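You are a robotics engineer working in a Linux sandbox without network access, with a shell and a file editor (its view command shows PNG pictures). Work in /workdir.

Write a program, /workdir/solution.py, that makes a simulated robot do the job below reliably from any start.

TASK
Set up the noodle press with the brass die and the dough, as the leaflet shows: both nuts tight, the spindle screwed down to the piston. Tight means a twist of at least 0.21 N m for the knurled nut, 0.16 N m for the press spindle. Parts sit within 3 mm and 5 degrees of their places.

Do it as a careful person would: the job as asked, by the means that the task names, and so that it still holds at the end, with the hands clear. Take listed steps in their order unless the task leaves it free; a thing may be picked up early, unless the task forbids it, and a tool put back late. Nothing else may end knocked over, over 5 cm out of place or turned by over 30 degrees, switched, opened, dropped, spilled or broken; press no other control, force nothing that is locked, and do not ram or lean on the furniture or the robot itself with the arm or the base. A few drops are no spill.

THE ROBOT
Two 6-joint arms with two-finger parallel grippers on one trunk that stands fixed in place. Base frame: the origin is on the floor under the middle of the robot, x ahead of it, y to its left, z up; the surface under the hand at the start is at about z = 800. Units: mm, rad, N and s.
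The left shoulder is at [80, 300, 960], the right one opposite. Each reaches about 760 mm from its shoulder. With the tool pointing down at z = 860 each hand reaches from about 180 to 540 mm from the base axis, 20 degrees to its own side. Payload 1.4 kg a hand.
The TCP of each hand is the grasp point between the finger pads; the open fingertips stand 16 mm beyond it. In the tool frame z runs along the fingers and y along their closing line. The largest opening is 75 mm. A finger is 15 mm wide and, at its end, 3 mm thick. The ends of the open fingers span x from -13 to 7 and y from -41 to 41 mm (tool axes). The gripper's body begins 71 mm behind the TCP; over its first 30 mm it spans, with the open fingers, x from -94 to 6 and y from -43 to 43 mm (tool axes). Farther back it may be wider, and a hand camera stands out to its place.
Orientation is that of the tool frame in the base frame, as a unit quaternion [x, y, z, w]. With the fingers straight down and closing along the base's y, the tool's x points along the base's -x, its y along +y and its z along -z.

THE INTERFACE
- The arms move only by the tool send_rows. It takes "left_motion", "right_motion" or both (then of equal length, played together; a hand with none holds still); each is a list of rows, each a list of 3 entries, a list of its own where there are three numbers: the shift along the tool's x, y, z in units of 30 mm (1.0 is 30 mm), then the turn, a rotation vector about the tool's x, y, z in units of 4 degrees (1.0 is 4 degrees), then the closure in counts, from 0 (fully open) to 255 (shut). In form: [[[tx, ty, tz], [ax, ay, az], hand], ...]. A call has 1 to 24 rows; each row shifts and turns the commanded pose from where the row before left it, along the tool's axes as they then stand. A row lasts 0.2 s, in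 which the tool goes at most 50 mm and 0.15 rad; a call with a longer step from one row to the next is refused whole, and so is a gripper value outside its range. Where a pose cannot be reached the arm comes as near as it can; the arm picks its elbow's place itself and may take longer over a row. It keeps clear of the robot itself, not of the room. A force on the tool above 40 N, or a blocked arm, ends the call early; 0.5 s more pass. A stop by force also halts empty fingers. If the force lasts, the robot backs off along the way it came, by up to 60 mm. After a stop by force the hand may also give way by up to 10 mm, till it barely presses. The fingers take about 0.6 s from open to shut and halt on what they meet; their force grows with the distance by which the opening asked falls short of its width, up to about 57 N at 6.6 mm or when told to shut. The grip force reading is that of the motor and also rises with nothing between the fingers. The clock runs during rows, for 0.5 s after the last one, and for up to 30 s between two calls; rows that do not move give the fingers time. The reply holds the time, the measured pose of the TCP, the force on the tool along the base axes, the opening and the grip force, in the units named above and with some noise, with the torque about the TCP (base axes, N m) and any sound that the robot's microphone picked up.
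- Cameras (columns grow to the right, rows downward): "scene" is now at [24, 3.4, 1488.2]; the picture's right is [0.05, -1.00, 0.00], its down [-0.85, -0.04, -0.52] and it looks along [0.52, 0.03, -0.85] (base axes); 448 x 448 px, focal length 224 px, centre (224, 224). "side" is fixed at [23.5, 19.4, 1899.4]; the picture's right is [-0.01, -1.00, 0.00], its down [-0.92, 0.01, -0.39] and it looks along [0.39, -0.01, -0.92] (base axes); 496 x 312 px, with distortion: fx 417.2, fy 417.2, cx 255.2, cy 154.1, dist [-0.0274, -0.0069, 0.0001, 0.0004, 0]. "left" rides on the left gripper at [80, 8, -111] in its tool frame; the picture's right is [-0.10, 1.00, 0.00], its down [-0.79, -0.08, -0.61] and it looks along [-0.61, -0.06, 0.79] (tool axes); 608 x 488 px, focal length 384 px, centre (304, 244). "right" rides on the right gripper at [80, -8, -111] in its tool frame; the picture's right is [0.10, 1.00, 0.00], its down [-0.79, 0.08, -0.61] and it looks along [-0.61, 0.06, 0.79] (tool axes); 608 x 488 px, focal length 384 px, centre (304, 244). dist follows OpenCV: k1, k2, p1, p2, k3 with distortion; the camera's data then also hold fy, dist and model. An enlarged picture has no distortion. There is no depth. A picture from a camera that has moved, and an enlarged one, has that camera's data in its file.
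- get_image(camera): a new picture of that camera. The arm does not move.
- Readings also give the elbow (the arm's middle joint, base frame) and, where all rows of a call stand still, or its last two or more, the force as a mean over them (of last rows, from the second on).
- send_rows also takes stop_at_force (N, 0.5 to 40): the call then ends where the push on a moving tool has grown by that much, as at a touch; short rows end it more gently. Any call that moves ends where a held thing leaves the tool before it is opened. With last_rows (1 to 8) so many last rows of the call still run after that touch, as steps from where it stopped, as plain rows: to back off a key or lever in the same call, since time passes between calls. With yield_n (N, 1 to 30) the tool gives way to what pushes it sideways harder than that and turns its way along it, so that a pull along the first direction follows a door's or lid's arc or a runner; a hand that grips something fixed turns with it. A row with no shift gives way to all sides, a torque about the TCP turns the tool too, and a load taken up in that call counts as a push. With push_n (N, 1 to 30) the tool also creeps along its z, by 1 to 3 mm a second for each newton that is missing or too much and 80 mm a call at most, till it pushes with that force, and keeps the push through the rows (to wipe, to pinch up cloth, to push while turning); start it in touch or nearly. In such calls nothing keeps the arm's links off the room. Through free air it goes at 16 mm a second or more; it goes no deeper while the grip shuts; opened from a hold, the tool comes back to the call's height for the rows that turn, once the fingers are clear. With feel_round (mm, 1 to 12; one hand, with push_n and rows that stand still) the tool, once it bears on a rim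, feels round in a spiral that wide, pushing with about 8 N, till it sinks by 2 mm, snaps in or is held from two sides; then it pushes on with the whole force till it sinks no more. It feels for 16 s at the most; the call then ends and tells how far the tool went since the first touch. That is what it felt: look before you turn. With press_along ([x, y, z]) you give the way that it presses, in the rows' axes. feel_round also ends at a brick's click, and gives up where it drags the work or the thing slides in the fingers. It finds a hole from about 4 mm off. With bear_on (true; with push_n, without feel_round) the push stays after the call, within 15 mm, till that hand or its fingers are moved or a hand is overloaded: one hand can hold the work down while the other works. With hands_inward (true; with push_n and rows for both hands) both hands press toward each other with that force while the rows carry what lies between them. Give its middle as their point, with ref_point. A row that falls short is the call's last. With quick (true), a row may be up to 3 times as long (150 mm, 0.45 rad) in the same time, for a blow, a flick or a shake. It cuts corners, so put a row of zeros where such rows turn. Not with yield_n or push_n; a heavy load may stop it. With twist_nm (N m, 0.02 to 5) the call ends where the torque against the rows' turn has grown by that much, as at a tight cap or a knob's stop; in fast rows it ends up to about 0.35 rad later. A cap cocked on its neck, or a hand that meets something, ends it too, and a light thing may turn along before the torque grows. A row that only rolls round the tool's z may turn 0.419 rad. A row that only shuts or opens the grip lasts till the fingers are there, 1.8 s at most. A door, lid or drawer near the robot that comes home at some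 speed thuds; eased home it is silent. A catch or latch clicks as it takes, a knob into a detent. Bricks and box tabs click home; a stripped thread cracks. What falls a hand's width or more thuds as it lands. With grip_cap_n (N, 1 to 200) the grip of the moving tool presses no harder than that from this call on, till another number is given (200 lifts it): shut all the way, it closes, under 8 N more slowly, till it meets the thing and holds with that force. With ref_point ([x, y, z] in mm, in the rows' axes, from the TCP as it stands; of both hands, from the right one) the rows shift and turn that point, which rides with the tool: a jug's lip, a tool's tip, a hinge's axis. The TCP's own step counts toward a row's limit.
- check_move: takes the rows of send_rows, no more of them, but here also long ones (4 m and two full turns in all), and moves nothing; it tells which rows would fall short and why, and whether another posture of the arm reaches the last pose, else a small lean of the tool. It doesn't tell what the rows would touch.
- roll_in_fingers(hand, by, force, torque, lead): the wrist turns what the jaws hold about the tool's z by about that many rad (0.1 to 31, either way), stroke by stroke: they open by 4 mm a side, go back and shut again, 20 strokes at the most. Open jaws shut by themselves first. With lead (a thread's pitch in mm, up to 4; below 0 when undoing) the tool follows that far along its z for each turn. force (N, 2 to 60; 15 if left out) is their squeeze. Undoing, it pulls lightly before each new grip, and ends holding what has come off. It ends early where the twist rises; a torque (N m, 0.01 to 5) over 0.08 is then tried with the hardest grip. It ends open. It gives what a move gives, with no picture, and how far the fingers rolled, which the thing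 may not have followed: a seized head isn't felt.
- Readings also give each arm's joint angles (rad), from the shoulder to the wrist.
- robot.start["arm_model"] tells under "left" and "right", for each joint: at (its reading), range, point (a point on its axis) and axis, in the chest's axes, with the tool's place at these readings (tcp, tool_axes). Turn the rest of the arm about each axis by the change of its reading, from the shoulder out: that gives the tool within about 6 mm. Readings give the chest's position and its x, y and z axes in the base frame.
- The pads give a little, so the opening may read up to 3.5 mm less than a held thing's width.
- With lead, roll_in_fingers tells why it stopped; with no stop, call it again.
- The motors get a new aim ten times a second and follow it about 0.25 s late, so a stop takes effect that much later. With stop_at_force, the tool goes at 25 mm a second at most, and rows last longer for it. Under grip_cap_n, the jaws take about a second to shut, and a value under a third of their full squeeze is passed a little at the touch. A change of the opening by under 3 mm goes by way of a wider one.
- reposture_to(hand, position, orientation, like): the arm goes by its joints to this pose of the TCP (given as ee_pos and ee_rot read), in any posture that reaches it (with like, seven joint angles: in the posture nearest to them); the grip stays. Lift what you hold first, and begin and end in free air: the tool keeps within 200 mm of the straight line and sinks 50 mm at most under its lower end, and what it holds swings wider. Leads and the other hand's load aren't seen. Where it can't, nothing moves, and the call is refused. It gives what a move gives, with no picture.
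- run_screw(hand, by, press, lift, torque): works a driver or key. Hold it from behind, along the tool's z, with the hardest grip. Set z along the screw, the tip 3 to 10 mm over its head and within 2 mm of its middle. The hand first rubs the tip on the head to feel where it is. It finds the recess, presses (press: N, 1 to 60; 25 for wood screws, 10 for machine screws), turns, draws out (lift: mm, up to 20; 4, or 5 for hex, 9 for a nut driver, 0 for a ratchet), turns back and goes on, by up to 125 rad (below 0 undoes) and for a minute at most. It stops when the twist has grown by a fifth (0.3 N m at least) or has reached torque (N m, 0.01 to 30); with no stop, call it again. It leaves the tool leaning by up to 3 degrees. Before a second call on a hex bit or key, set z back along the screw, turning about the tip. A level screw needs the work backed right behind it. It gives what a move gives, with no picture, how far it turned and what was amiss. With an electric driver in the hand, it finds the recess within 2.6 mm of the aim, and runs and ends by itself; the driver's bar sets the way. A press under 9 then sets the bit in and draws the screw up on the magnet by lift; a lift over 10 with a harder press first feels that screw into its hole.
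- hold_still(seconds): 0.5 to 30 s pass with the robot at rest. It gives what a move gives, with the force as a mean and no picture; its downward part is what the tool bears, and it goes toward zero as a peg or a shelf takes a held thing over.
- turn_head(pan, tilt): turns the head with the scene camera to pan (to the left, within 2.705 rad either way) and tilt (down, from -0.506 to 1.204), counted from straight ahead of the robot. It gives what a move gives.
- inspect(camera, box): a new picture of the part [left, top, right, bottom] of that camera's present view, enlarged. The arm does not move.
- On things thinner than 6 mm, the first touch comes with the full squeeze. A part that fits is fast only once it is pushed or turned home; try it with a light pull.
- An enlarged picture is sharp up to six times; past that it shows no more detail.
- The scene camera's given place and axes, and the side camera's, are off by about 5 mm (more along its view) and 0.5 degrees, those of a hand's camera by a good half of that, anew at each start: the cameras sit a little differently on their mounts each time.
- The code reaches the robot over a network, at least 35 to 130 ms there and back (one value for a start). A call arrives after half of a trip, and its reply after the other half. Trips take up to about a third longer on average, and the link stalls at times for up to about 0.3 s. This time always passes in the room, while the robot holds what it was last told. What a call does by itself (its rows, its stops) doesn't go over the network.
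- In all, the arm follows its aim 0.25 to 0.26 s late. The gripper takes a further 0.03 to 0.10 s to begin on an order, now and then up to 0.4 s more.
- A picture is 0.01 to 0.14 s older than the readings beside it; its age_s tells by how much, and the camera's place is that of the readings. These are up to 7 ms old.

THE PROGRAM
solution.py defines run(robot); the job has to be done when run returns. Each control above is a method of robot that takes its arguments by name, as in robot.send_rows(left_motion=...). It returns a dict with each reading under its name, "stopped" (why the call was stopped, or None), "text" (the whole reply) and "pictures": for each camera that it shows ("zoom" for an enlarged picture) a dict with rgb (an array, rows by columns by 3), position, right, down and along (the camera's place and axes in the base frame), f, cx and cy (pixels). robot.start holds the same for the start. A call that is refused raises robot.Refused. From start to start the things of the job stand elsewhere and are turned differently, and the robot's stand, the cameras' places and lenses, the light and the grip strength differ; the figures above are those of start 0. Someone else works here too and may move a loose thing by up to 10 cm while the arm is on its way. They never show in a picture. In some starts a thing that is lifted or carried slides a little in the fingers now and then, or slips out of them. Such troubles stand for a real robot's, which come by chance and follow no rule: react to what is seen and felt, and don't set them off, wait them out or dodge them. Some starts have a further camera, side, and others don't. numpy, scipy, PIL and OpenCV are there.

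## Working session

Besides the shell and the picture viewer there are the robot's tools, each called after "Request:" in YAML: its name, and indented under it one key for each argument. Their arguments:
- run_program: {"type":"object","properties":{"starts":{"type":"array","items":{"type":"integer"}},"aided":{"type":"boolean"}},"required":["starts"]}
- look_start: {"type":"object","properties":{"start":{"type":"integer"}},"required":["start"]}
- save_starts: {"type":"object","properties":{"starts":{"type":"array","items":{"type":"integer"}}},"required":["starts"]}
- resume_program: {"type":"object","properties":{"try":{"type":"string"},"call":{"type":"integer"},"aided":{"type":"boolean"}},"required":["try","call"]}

Start 0 reads:
time_s: 0.0
left_ee_pos: [399.3, 305.1, 883.3]
left_ee_rot: [0.004, 1.0, 0.007, 0.008]
left_ft_force: [-0.4, 0.5, -0.1]
left_ft_torque: [-0.03, -0.03, 0.0]
left_opening: 75.1
left_gripper_force: 0.0
left_joint angles: [-0.005, 0.463, 0.0, 1.639, 1.025, 1.585, -0.014]
left_elbow: [196.1, 300.8, 1193.0]
right_ee_pos: [400.2, -304.4, 883.9]
right_ee_rot: [-0.005, 1.0, -0.011, 0.009]
right_ft_force: [-0.1, 0.8, 0.8]
right_ft_torque: [-0.02, 0.02, -0.01]
right_opening: 75.0
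right_gripper_force: 0.2
right_joint angles: [-0.002, 0.463, 0.0, 1.634, 1.026, 1.592, -0.012]
right_elbow: [197.8, -296.3, 1199.8]
chest position: [0.1, 0.1, 959.9]
chest axes: [[1.0, 0.0, 0.0], [0.0, 1.0, 0.0], [0.0, 0.0, 1.0]]
head pan, tilt: [0.049, 1.023]
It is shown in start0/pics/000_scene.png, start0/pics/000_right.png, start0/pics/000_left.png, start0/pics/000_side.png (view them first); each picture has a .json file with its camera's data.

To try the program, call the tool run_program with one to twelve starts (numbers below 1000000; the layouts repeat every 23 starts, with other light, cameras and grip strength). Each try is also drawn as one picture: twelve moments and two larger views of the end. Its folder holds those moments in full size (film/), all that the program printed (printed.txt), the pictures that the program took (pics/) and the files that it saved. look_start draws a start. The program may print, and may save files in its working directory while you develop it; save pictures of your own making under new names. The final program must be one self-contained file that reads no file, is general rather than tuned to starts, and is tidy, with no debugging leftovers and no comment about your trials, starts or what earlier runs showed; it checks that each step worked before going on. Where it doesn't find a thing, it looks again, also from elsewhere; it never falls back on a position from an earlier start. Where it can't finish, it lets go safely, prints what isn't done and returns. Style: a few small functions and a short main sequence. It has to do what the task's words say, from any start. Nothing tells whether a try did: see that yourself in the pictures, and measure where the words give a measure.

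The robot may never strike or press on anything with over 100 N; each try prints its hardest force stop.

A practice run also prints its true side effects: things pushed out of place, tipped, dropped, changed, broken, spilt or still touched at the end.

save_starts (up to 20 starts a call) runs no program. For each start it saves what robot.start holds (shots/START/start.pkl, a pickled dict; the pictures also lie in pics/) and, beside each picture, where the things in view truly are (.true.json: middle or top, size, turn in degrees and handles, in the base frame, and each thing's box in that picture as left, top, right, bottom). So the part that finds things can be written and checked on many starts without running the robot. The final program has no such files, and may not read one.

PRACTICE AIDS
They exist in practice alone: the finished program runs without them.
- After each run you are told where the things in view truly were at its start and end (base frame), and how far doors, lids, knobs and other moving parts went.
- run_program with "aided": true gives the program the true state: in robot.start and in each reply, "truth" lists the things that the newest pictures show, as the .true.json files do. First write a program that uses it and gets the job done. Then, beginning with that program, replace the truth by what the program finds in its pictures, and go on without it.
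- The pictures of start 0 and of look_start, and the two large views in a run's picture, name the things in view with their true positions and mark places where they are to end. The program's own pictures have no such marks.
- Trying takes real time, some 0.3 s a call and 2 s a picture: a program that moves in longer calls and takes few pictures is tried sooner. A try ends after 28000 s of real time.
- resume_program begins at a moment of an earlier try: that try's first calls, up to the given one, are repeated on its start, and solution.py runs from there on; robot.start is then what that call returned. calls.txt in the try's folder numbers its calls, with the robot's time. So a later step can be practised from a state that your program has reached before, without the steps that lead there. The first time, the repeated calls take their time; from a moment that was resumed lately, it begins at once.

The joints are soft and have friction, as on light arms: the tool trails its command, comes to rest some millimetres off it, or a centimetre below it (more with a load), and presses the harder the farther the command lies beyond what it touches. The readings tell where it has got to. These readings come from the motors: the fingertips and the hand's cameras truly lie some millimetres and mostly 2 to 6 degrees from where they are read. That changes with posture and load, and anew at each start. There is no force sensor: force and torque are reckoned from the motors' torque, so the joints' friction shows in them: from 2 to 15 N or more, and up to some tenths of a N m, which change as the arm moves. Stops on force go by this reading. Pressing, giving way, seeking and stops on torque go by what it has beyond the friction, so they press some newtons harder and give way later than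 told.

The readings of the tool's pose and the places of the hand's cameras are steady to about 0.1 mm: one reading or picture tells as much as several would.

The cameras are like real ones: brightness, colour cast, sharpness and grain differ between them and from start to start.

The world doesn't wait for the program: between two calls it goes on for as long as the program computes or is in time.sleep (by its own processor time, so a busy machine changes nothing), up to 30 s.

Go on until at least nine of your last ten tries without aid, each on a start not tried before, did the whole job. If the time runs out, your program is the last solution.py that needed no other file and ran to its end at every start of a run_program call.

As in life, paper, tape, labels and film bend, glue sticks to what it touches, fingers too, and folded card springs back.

```bash
cd /workdir; ls -laR . | head -50; nproc; python3 -V; cat start0/pics/*.json
```

```text
.:
total 16
drwxr-xr-x  4 agent agent 4096 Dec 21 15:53 .
drwxr-xr-x 22 root  root  4096 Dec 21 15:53 ..
drwxr-xr-x  2 agent agent 4096 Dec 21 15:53 pics
drwxr-xr-x  3 agent agent 4096 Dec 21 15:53 start0

./pics:
total 8
drwxr-xr-x 2 agent agent 4096 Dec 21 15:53 .
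drwxr-xr-x 4 agent agent 4096 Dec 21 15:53 ..

./start0:
total 12
drwxr-xr-x 3 agent agent 4096 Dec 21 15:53 .
drwxr-xr-x 4 agent agent 4096 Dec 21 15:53 ..
drwxr-xr-x 2 agent agent 4096 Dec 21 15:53 pics

./start0/pics:
total 1260
drwxr-xr-x 2 agent agent   4096 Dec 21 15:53 .
drwxr-xr-x 3 agent agent   4096 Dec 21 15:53 ..
-rw-r--r-- 1 agent agent    195 Jan  1  1970 000_left.json
-rw-r--r-- 1 agent agent 343899 Jan  1  1970 000_left.png
-rw-r--r-- 1 agent agent    195 Jan  1  1970 000_right.json
-rw-r--r-- 1 agent agent 349758 Jan  1  1970 000_right.png
-rw-r--r-- 1 agent agent    193 Jan  1  1970 000_scene.json
-rw-r--r-- 1 agent agent 308378 Jan  1  1970 000_scene.png
-rw-r--r-- 1 agent agent    274 Jan  1  1970 000_side.json
-rw-r--r-- 1 agent agent 254697 Jan  1  1970 000_side.png
2
Python 3.13.15
{"position": [317.3, 312.1, 993.8], "right": [0.1051, 0.9944, 0.0157], "down": [0.7775, -0.092, 0.6222], "along": [0.6201, -0.0531, -0.7828], "f": 383.7, "cx": 304.0, "cy": 244.0, "age_s": 0.041}{"position": [318.2, -310.8, 993.9], "right": [-0.1083, 0.9938, -0.022], "down": [0.776, 0.0983, 0.6231], "along": [0.6214, 0.0505, -0.7819], "f": 383.7, "cx": 304.0, "cy": 244.0, "age_s": 0.036}{"position": [24.0, 3.4, 1488.2], "right": [0.0482, -0.9988, 0.0], "down": [-0.8526, -0.0412, -0.5209], "along": [0.5203, 0.0251, -0.8536], "f": 223.8, "cx": 224.0, "cy": 224.0, "age_s": 0.033}{"position": [23.5, 19.4, 1899.4], "right": [-0.0135, -0.9999, 0.0], "down": [-0.9201, 0.0124, -0.3914], "along": [0.3914, -0.0053, -0.9202], "f": 417.2, "cx": 255.2, "cy": 154.1, "fy": 417.2, "dist": [-0.0274, -0.0069, 0.0001, 0.0004, 0], "model": "radial", "age_s": 0.031}
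```

View /workdir/start0/pics/000_scene.png

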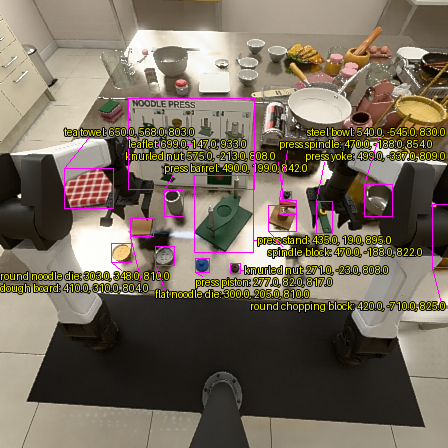

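View /workdir/start0/pics/000_right.png

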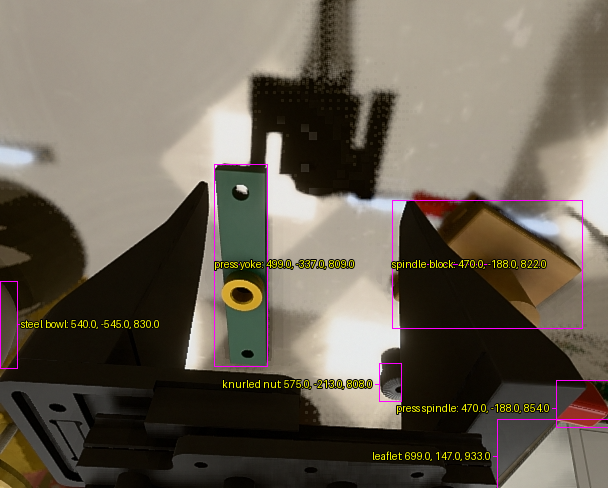

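View /workdir/start0/pics/000_left.png

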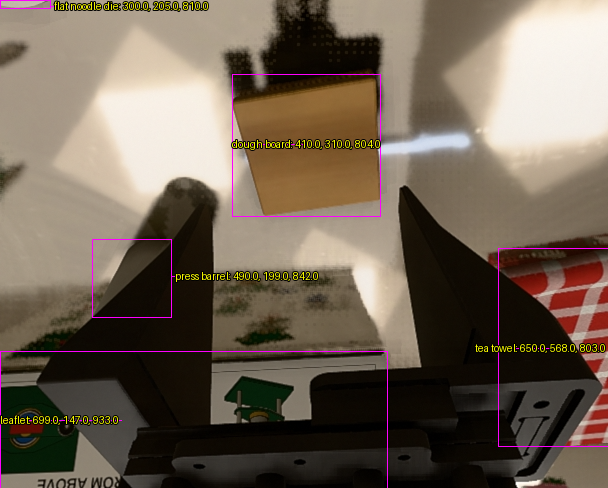

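View /workdir/start0/pics/000_side.png

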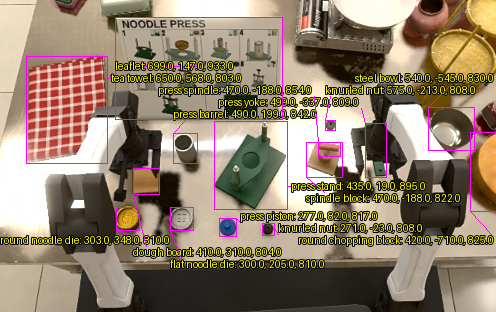

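Request:
save_starts:
  starts: [0,1,2,3,4,5,6,7,8,9,10,11,12,13,14,15,16,17,18,19]

```text
shots/0: start.pkl, pics/000_scene.true.json, pics/000_right.true.json, pics/000_left.true.json, pics/000_side.true.json
shots/1: start.pkl, pics/000_scene.true.json, pics/000_right.true.json, pics/000_left.true.json, pics/000_side.true.json
shots/2: start.pkl, pics/000_scene.true.json, pics/000_right.true.json, pics/000_left.true.json, pics/000_side.true.json
shots/3: start.pkl, pics/000_scene.true.json, pics/000_right.true.json, pics/000_left.true.json, pics/000_side.true.json
shots/4: start.pkl, pics/000_scene.true.json, pics/000_right.true.json, pics/000_left.true.json, pics/000_side.true.json
shots/5: start.pkl, pics/000_scene.true.json, pics/000_right.true.json, pics/000_left.true.json, pics/000_side.true.json
shots/6: start.pkl, pics/000_scene.true.json, pics/000_right.true.json, pics/000_left.true.json, pics/000_side.true.json
shots/7: start.pkl, pics/000_scene.true.json, pics/000_right.true.json, pics/000_left.true.json, pics/000_side.true.json
shots/8: start.pkl, pics/000_scene.true.json, pics/000_right.true.json, pics/000_left.true.json, pics/000_side.true.json
shots/9: start.pkl, pics/000_scene.true.json, pics/000_right.true.json, pics/000_left.true.json, pics/000_side.true.json
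shots/10: start.pkl, pics/000_scene.true.json, pics/000_right.true.json, pics/000_left.true.json, pics/000_side.true.json
shots/11: start.pkl, pics/000_scene.true.json, pics/000_right.true.json, pics/000_left.true.json, pics/000_side.true.json
shots/12: start.pkl, pics/000_scene.true.json, pics/000_right.true.json, pics/000_left.true.json, pics/000_side.true.json
shots/13: start.pkl, pics/000_scene.true.json, pics/000_right.true.json, pics/000_left.true.json, pics/000_side.true.json
shots/14: start.pkl, pics/000_scene.true.json, pics/000_right.true.json, pics/000_left.true.json, pics/000_side.true.json
shots/15: start.pkl, pics/000_scene.true.json, pics/000_right.true.json, pics/000_left.true.json, pics/000_side.true.json
shots/16: start.pkl, pics/000_scene.true.json, pics/000_right.true.json, pics/000_left.true.json, pics/000_side.true.json
shots/17: start.pkl, pics/000_scene.true.json, pics/000_right.true.json, pics/000_left.true.json, pics/000_side.true.json
shots/18: start.pkl, pics/000_scene.true.json, pics/000_right.true.json, pics/000_left.true.json, pics/000_side.true.json
shots/19: start.pkl, pics/000_scene.true.json, pics/000_right.true.json, pics/000_left.true.json, pics/000_side.true.json
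```

Request:
look_start:
  start: 1

```text
time_s: 0.0
left_ee_pos: [399.5, 298.7, 882.6]
left_ee_rot: [0.011, 1.0, 0.0, 0.008]
left_ft_force: [0.2, -1.1, -0.6]
left_ft_torque: [-0.01, -0.03, 0.05]
left_opening: 75.1
left_gripper_force: 0.1
left_joint angles: [0.005, 0.464, 0.0, 1.639, 1.023, 1.571, -0.016]
left_elbow: [195.7, 298.5, 1197.0]
right_ee_pos: [400.0, -301.2, 883.3]
right_ee_rot: [-0.011, 1.0, -0.009, 0.009]
right_ft_force: [-0.8, -1.1, -0.3]
right_ft_torque: [-0.01, 0.01, 0.03]
right_opening: 75.2
right_gripper_force: 0.1
right_joint angles: [0.007, 0.463, 0.0, 1.637, 1.023, 1.588, -0.014]
right_elbow: [198.7, -299.3, 1196.3]
chest position: [-0.0, 0.1, 960.1]
chest axes: [[1.0, 0.0, 0.0], [0.0, 1.0, 0.0], [0.0, 0.0, 1.0]]
head pan, tilt: [0.274, 0.986]
pictures: runs/002_start1/pics/000_scene.png, runs/002_start1/pics/000_right.png, runs/002_start1/pics/000_left.png, runs/002_start1/pics/000_side.png
```

```bash
cd /workdir; ls shots/0 shots/0/pics; python3 -c "
import json,pickle
for c in ['scene','side','left']:
    d=json.load(open(f'shots/0/pics/000_{c}.true.json'))
    print(c)
    for t in (d if isinstance(d,list) else [d]): print(t)
s=pickle.load(open('shots/0/start.pkl','rb'))
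for k,v in s.items():
    if k!='pictures': print(k,':',v)
print({k:{a:(b if a!='rgb' else b.shape) for a,b in v.items()} for k,v in s['pictures'].items()})
"; pip list 2>/dev/null
```

```text
shots/0:
pics
start.pkl

shots/0/pics:
000_left.json
000_left.png
000_left.true.json
000_right.json
000_right.png
000_right.true.json
000_scene.json
000_scene.png
000_scene.true.json
000_side.json
000_side.png
000_side.true.json
scene
{'time_s': 0.0, 'things': [{'name': 'press stand', 'centre': [435.0, 19.0, 895.0], 'size': [180.0, 130.0, 190.0], 'yaw': 149.0, 'tilt': 0, 'foot_top_z': [800.0, 990.0], 'box': [194, 175, 253, 252]}, {'name': 'round noodle die', 'centre': [303.0, 348.0, 810.0], 'size': [60.0, 60.0, 21.0], 'yaw': 173.0, 'tilt': 0, 'foot_top_z': [800.0, 821.0], 'box': [111, 243, 131, 262]}, {'name': 'press barrel', 'centre': [490.0, 199.0, 842.0], 'size': [52.0, 52.0, 85.0], 'yaw': 77.0, 'tilt': 0, 'foot_top_z': [800.0, 885.0], 'box': [164, 190, 183, 216]}, {'name': 'press piston', 'centre': [277.0, 82.0, 817.0], 'size': [44.0, 44.0, 34.0], 'yaw': 92.0, 'tilt': 0, 'foot_top_z': [800.0, 834.0], 'box': [195, 258, 209, 272]}, {'name': 'press yoke', 'centre': [499.0, -337.0, 809.0], 'size': [162.0, 28.0, 18.0], 'yaw': 4.0, 'tilt': 0, 'foot_top_z': [800.0, 818.0], 'box': [316, 201, 332, 233]}, {'name': 'knurled nut', 'centre': [575.0, -213.0, 808.0], 'size': [30.0, 29.0, 17.0], 'yaw': 35.0, 'tilt': 0, 'foot_top_z': [800.0, 817.0], 'box': [282, 191, 291, 199]}, {'name': 'knurled nut', 'centre': [271.0, -23.0, 808.0], 'size': [30.0, 29.0, 17.0], 'yaw': -75.0, 'tilt': 0, 'foot_top_z': [800.0, 817.0], 'box': [230, 263, 240, 273]}, {'name': 'press spindle', 'centre': [470.0, -188.0, 854.0], 'size': [56.0, 16.0, 84.0], 'yaw': -99.0, 'tilt': 0, 'foot_top_z': [812.0, 896.0], 'box':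 [279, 200, 296, 214]}, {'name': 'dough board', 'centre': [410.0, 310.0, 804.0], 'size': [70.0, 70.0, 8.0], 'yaw': -86.0, 'tilt': 0, 'foot_top_z': [800.0, 808.0], 'box': [130, 218, 153, 236]}, {'name': 'spindle block', 'centre': [470.0, -188.0, 822.0], 'size': [80.0, 80.0, 45.0], 'yaw': -114.0, 'tilt': 0, 'foot_top_z': [800.0, 845.0], 'box': [268, 205, 296, 231]}, {'name': 'flat noodle die', 'centre': [300.0, 205.0, 810.0], 'size': [60.0, 60.0, 21.0], 'yaw': -90.0, 'tilt': 0, 'foot_top_z': [800.0, 821.0], 'box': [155, 246, 174, 265]}, {'name': 'steel bowl', 'centre': [540.0, -545.0, 830.0], 'size': [122.0, 119.0, 61.0], 'yaw': 90.0, 'tilt': 0, 'foot_top_z': [800.0, 861.0], 'box': [364, 184, 392, 216]}, {'name': 'leaflet', 'centre': [699.0, 147.0, 933.0], 'size': [420.0, 193.0, 265.0], 'yaw': -90.0, 'tilt': 0, 'foot_top_z': [800.0, 1065.0], 'box': [128, 98, 254, 189]}, {'name': 'tea towel', 'centre': [650.0, 568.0, 803.0], 'corners': [[467.0, 655.0, 801.0], [508.0, 431.0, 802.0], [834.0, 485.0, 801.0], [789.0, 712.0, 801.0]], 'top_z': 816.0, 'box': [64, 168, 113, 208]}, {'name': 'round chopping block', 'centre': [420.0, -710.0, 825.0], 'size': [220.0, 220.0, 50.0], 'yaw': 90.0, 'tilt': 0, 'foot_top_z': [800.0, 850.0], 'box': [432, 204, 448, 267]}]}
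side
{'time_s': 0.0, 'things': [{'name': 'press stand', 'centre': [435.0, 19.0, 895.0], 'size': [180.0, 130.0, 190.0], 'yaw': 149.0, 'tilt': 0, 'foot_top_z': [800.0, 990.0], 'box': [214, 121, 287, 209]}, {'name': 'round noodle die', 'centre': [303.0, 348.0, 810.0], 'size': [60.0, 60.0, 21.0], 'yaw': 173.0, 'tilt': 0, 'foot_top_z': [800.0, 821.0], 'box': [116, 207, 139, 230]}, {'name': 'press barrel', 'centre': [490.0, 199.0, 842.0], 'size': [52.0, 52.0, 85.0], 'yaw': 77.0, 'tilt': 0, 'foot_top_z': [800.0, 885.0], 'box': [173, 133, 197, 163]}, {'name': 'press piston', 'centre': [277.0, 82.0, 817.0], 'size': [44.0, 44.0, 34.0], 'yaw': 92.0, 'tilt': 0, 'foot_top_z': [800.0, 834.0], 'box': [219, 218, 236, 236]}, {'name': 'press yoke', 'centre': [499.0, -337.0, 809.0], 'size': [162.0, 28.0, 18.0], 'yaw': 4.0, 'tilt': 0, 'foot_top_z': [800.0, 818.0], 'box': [365, 123, 386, 177]}, {'name': 'knurled nut', 'centre': [575.0, -213.0, 808.0], 'size': [30.0, 29.0, 17.0], 'yaw': 35.0, 'tilt': 0, 'foot_top_z': [800.0, 817.0], 'box': [325, 120, 335, 130]}, {'name': 'knurled nut', 'centre': [271.0, -23.0, 808.0], 'size': [30.0, 29.0, 17.0], 'yaw': -75.0, 'tilt': 0, 'foot_top_z': [800.0, 817.0], 'box': [262, 223, 274, 235]}, {'name': 'press spindle', 'centre': [470.0, -188.0, 854.0], 'size': [56.0, 16.0, 84.0], 'yaw': -99.0, 'tilt': 0, 'foot_top_z': [812.0, 896.0], 'box': [318, 142, 340, 156]}, {'name': 'dough board', 'centre': [410.0, 310.0, 804.0], 'size': [70.0, 70.0, 8.0], 'yaw': -86.0, 'tilt': 0, 'foot_top_z': [800.0, 808.0], 'box': [133, 168, 159, 194]}, {'name': 'spindle block', 'centre': [470.0, -188.0, 822.0], 'size': [80.0, 80.0, 45.0], 'yaw': -114.0, 'tilt': 0, 'foot_top_z': [800.0, 845.0], 'box': [306, 142, 342, 177]}, {'name': 'flat noodle die', 'centre': [300.0, 205.0, 810.0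], 'size': [60.0, 60.0, 21.0], 'yaw': -90.0, 'tilt': 0, 'foot_top_z': [800.0, 821.0], 'box': [170, 207, 193, 230]}, {'name': 'steel bowl', 'centre': [540.0, -545.0, 830.0], 'size': [122.0, 119.0, 61.0], 'yaw': 90.0, 'tilt': 0, 'foot_top_z': [800.0, 861.0], 'box': [428, 107, 474, 150]}, {'name': 'leaflet', 'centre': [699.0, 147.0, 933.0], 'size': [420.0, 193.0, 265.0], 'yaw': -90.0, 'tilt': 0, 'foot_top_z': [800.0, 1065.0], 'box': [115, 17, 282, 119]}, {'name': 'tea towel', 'centre': [650.0, 568.0, 803.0], 'corners': [[467.0, 655.0, 801.0], [508.0, 431.0, 802.0], [834.0, 485.0, 801.0], [789.0, 712.0, 801.0]], 'top_z': 816.0, 'box': [26, 56, 107, 163]}, {'name': 'round chopping block', 'centre': [420.0, -710.0, 825.0], 'size': [220.0, 220.0, 50.0], 'yaw': 90.0, 'tilt': 0, 'foot_top_z': [800.0, 850.0], 'box': [470, 132, 513, 211]}]}
left
{'time_s': 0.0, 'things': [{'name': 'press stand', 'centre': [435.0, 19.0, 895.0], 'size': [180.0, 130.0, 190.0], 'yaw': 149.0, 'tilt': 0, 'foot_top_z': [800.0, 990.0]}, {'name': 'round noodle die', 'centre': [303.0, 348.0, 810.0], 'size': [60.0, 60.0, 21.0], 'yaw': 173.0, 'tilt': 0, 'foot_top_z': [800.0, 821.0]}, {'name': 'press barrel', 'centre': [490.0, 199.0, 842.0], 'size': [52.0, 52.0, 85.0], 'yaw': 77.0, 'tilt': 0, 'foot_top_z': [800.0, 885.0], 'box': [92, 239, 171, 317]}, {'name': 'press piston', 'centre': [277.0, 82.0, 817.0], 'size': [44.0, 44.0, 34.0], 'yaw': 92.0, 'tilt': 0, 'foot_top_z': [800.0, 834.0]}, {'name': 'press yoke', 'centre': [499.0, -337.0, 809.0], 'size': [162.0, 28.0, 18.0], 'yaw': 4.0, 'tilt': 0, 'foot_top_z': [800.0, 818.0]}, {'name': 'knurled nut', 'centre': [575.0, -213.0, 808.0], 'size': [30.0, 29.0, 17.0], 'yaw': 35.0, 'tilt': 0, 'foot_top_z': [800.0, 817.0]}, {'name': 'knurled nut', 'centre': [271.0, -23.0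, 808.0], 'size': [30.0, 29.0, 17.0], 'yaw': -75.0, 'tilt': 0, 'foot_top_z': [800.0, 817.0]}, {'name': 'press spindle', 'centre': [470.0, -188.0, 854.0], 'size': [56.0, 16.0, 84.0], 'yaw': -99.0, 'tilt': 0, 'foot_top_z': [812.0, 896.0]}, {'name': 'dough board', 'centre': [410.0, 310.0, 804.0], 'size': [70.0, 70.0, 8.0], 'yaw': -86.0, 'tilt': 0, 'foot_top_z': [800.0, 808.0], 'box': [232, 74, 380, 216]}, {'name': 'spindle block', 'centre': [470.0, -188.0, 822.0], 'size': [80.0, 80.0, 45.0], 'yaw': -114.0, 'tilt': 0, 'foot_top_z': [800.0, 845.0]}, {'name': 'flat noodle die', 'centre': [300.0, 205.0, 810.0], 'size': [60.0, 60.0, 21.0], 'yaw': -90.0, 'tilt': 0, 'foot_top_z': [800.0, 821.0], 'box': [0, 0, 50, 8]}, {'name': 'steel bowl', 'centre': [540.0, -545.0, 830.0], 'size': [122.0, 119.0, 61.0], 'yaw': 90.0, 'tilt': 0, 'foot_top_z': [800.0, 861.0]}, {'name': 'leaflet', 'centre': [699.0, 147.0, 933.0], 'size': [420.0, 193.0, 265.0], 'yaw': -90.0, 'tilt': 0, 'foot_top_z': [800.0, 1065.0], 'box': [0, 351, 387, 488]}, {'name': 'tea towel', 'centre': [650.0, 568.0, 803.0], 'corners': [[467.0, 655.0, 801.0], [508.0, 431.0, 802.0], [834.0, 485.0, 801.0], [789.0, 712.0, 801.0]], 'top_z': 816.0, 'box': [498, 248, 608, 446]}, {'name': 'round chopping block', 'centre': [420.0, -710.0, 825.0], 'size': [220.0, 220.0, 50.0], 'yaw': 90.0, 'tilt': 0, 'foot_top_z': [800.0, 850.0]}]}
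stopped : None
text : time_s: 0.0
left_ee_pos: [399.3, 305.1, 883.3]
left_ee_rot: [0.004, 1.0, 0.007, 0.008]
left_ft_force: [-0.4, 0.5, -0.1]
left_ft_torque: [-0.03, -0.03, 0.0]
left_opening: 75.1
left_gripper_force: 0.0
left_joint angles: [-0.005, 0.463, 0.0, 1.639, 1.025, 1.585, -0.014]
left_elbow: [196.1, 300.8, 1193.0]
right_ee_pos: [400.2, -304.4, 883.9]
right_ee_rot: [-0.005, 1.0, -0.011, 0.009]
right_ft_force: [-0.1, 0.8, 0.8]
right_ft_torque: [-0.02, 0.02, -0.01]
right_opening: 75.0
right_gripper_force: 0.2
right_joint angles: [-0.002, 0.463, 0.0, 1.634, 1.026, 1.592, -0.012]
right_elbow: [197.8, -296.3, 1199.8]
chest position: [0.1, 0.1, 959.9]
chest axes: [[1.0, 0.0, 0.0], [0.0, 1.0, 0.0], [0.0, 0.0, 1.0]]
head pan, tilt: [0.049, 1.023]
time_s : 0.0
left_ee_pos : [399.3, 305.1, 883.3]
left_ee_rot : [0.004, 1.0, 0.007, 0.008]
left_ft_force : [-0.4, 0.5, -0.1]
left_ft_torque : [-0.03, -0.03, 0.0]
left_opening : 75.1
left_gripper_force : 0.0
left_joint angles : [-0.005, 0.463, 0.0, 1.639, 1.025, 1.585, -0.014]
left_elbow : [196.1, 300.8, 1193.0]
right_ee_pos : [400.2, -304.4, 883.9]
right_ee_rot : [-0.005, 1.0, -0.011, 0.009]
right_ft_force : [-0.1, 0.8, 0.8]
right_ft_torque : [-0.02, 0.02, -0.01]
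right_opening : 75.0
right_gripper_force : 0.2
right_joint angles : [-0.002, 0.463, 0.0, 1.634, 1.026, 1.592, -0.012]
right_elbow : [197.8, -296.3, 1199.8]
chest position : [0.1, 0.1, 959.9]
chest axes : [[1.0, 0.0, 0.0], [0.0, 1.0, 0.0], [0.0, 0.0, 1.0]]
head pan, tilt : [0.049, 1.023]
arm_model : {'left': {'at': [-0.00611, 0.46234, 0.0, 1.63852, 1.02486, 1.58511, -0.01449], 'range': [[-2.58309, 3.01942], [-1.53589, 2.05949], [0.0, 0.0], [0.03491, 3.05433], [-1.53589, 1.53589], [0.03491, 3.10669], [-2.05949, 2.05949]], 'point': [[60.0, 300.0, -40.9], [80.0, 300.1, 0.0], [80.0, 300.1, 0.0], [197.7, 300.8, 236.3], [439.4, 302.3, 164.2], [480.1, 302.6, 90.8], [441.2, 302.8, 54.9]], 'axis': [[0.0, 0.0, -1.0], [-0.0061, 1.0, 0.0], [0.0, 0.0, 0.0], [-0.0061, 1.0, 0.0], [-0.0061, 1.0, 0.0], [0.9999, 0.0061, 0.016], [-0.0159, -0.0143, 0.9998]], 'slides': [False, False, False, False, False, False, False], 'tcp': [399.3, 305.1, -76.7], 'tool_axes': [[-0.9998, 0.0085, -0.0158], [0.0082, 0.9999, 0.0145], [0.0159, 0.0143, -0.9998]]}, 'right': {'at': [-0.00175, 0.46321, 0.0, 1.63433, 1.02608, 1.59104, -0.01239], 'range': [[-2.58309, 3.01942], [-1.53589, 2.05949], [0.0, 0.0], [0.03491, 3.05433], [-1.53589, 1.53589], [0.03491, 3.10669], [-2.05949, 2.05949]], 'point': [[60.0, -300.0, -40.9], [80.0, -300.0, 0.0], [80.0, -300.0, 0.0], [198.0, -300.2, 236.2], [439.9, -300.6, 164.9], [480.7, -300.7, 91.6], [441.9, -301.4, 55.6]], 'axis': [[0.0, 0.0, 1.0], [0.0017, 1.0, 0.0], [0.0, 0.0, 0.0], [0.0017, 1.0, 0.0], [0.0017, 1.0, 0.0], [-0.9998, 0.0017, -0.018], [0.018, -0.0202, -0.9996]], 'slides': [False, False, False, False, False, False, False], 'tcp': [400.2, -304.5, -76.1], 'tool_axes': [[-0.9998, -0.0107, -0.0178], [-0.0104, 0.9997, -0.0204], [0.018, -0.0202, -0.9996]]}}
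{'scene': {'position': array([  24. ,    3.4, 1488.2]), 'right': array([ 0.0482, -0.9988,  0.    ]), 'down': array([-0.8526, -0.0412, -0.5209]), 'along': array([ 0.5203,  0.0251, -0.8536]), 'f': 223.8, 'cx': 224.0, 'cy': 224.0, 'age_s': 0.033, 'rgb': (448, 448, 3)}, 'right': {'position': array([ 318.2, -310.8,  993.9]), 'right': array([-0.1083,  0.9938, -0.022 ]), 'down': array([0.776 , 0.0983, 0.6231]), 'along': array([ 0.6214,  0.0505, -0.7819]), 'f': 383.7, 'cx': 304.0, 'cy': 244.0, 'age_s': 0.036, 'rgb': (488, 608, 3)}, 'left': {'position': array([317.3, 312.1, 993.8]), 'right': array([0.1051, 0.9944, 0.0157]), 'down': array([ 0.7775, -0.092 ,  0.6222]), 'along': array([ 0.6201, -0.0531, -0.7828]), 'f': 383.7, 'cx': 304.0, 'cy': 244.0, 'age_s': 0.041, 'rgb': (488, 608, 3)}, 'side': {'position': array([  23.5,   19.4, 1899.4]), 'right': array([-0.0135, -0.9999,  0.    ]), 'down': array([-0.9201,  0.0124, -0.3914]), 'along': array([ 0.3914, -0.0053, -0.9202]), 'f': 417.2, 'cx': 255.2, 'cy': 154.1, 'fy': 417.2, 'dist': array([-0.0274, -0.0069,  0.0001,  0.0004,  0.    ]), 'model': 'radial', 'age_s': 0.031, 'rgb': (312, 496, 3)}}
```

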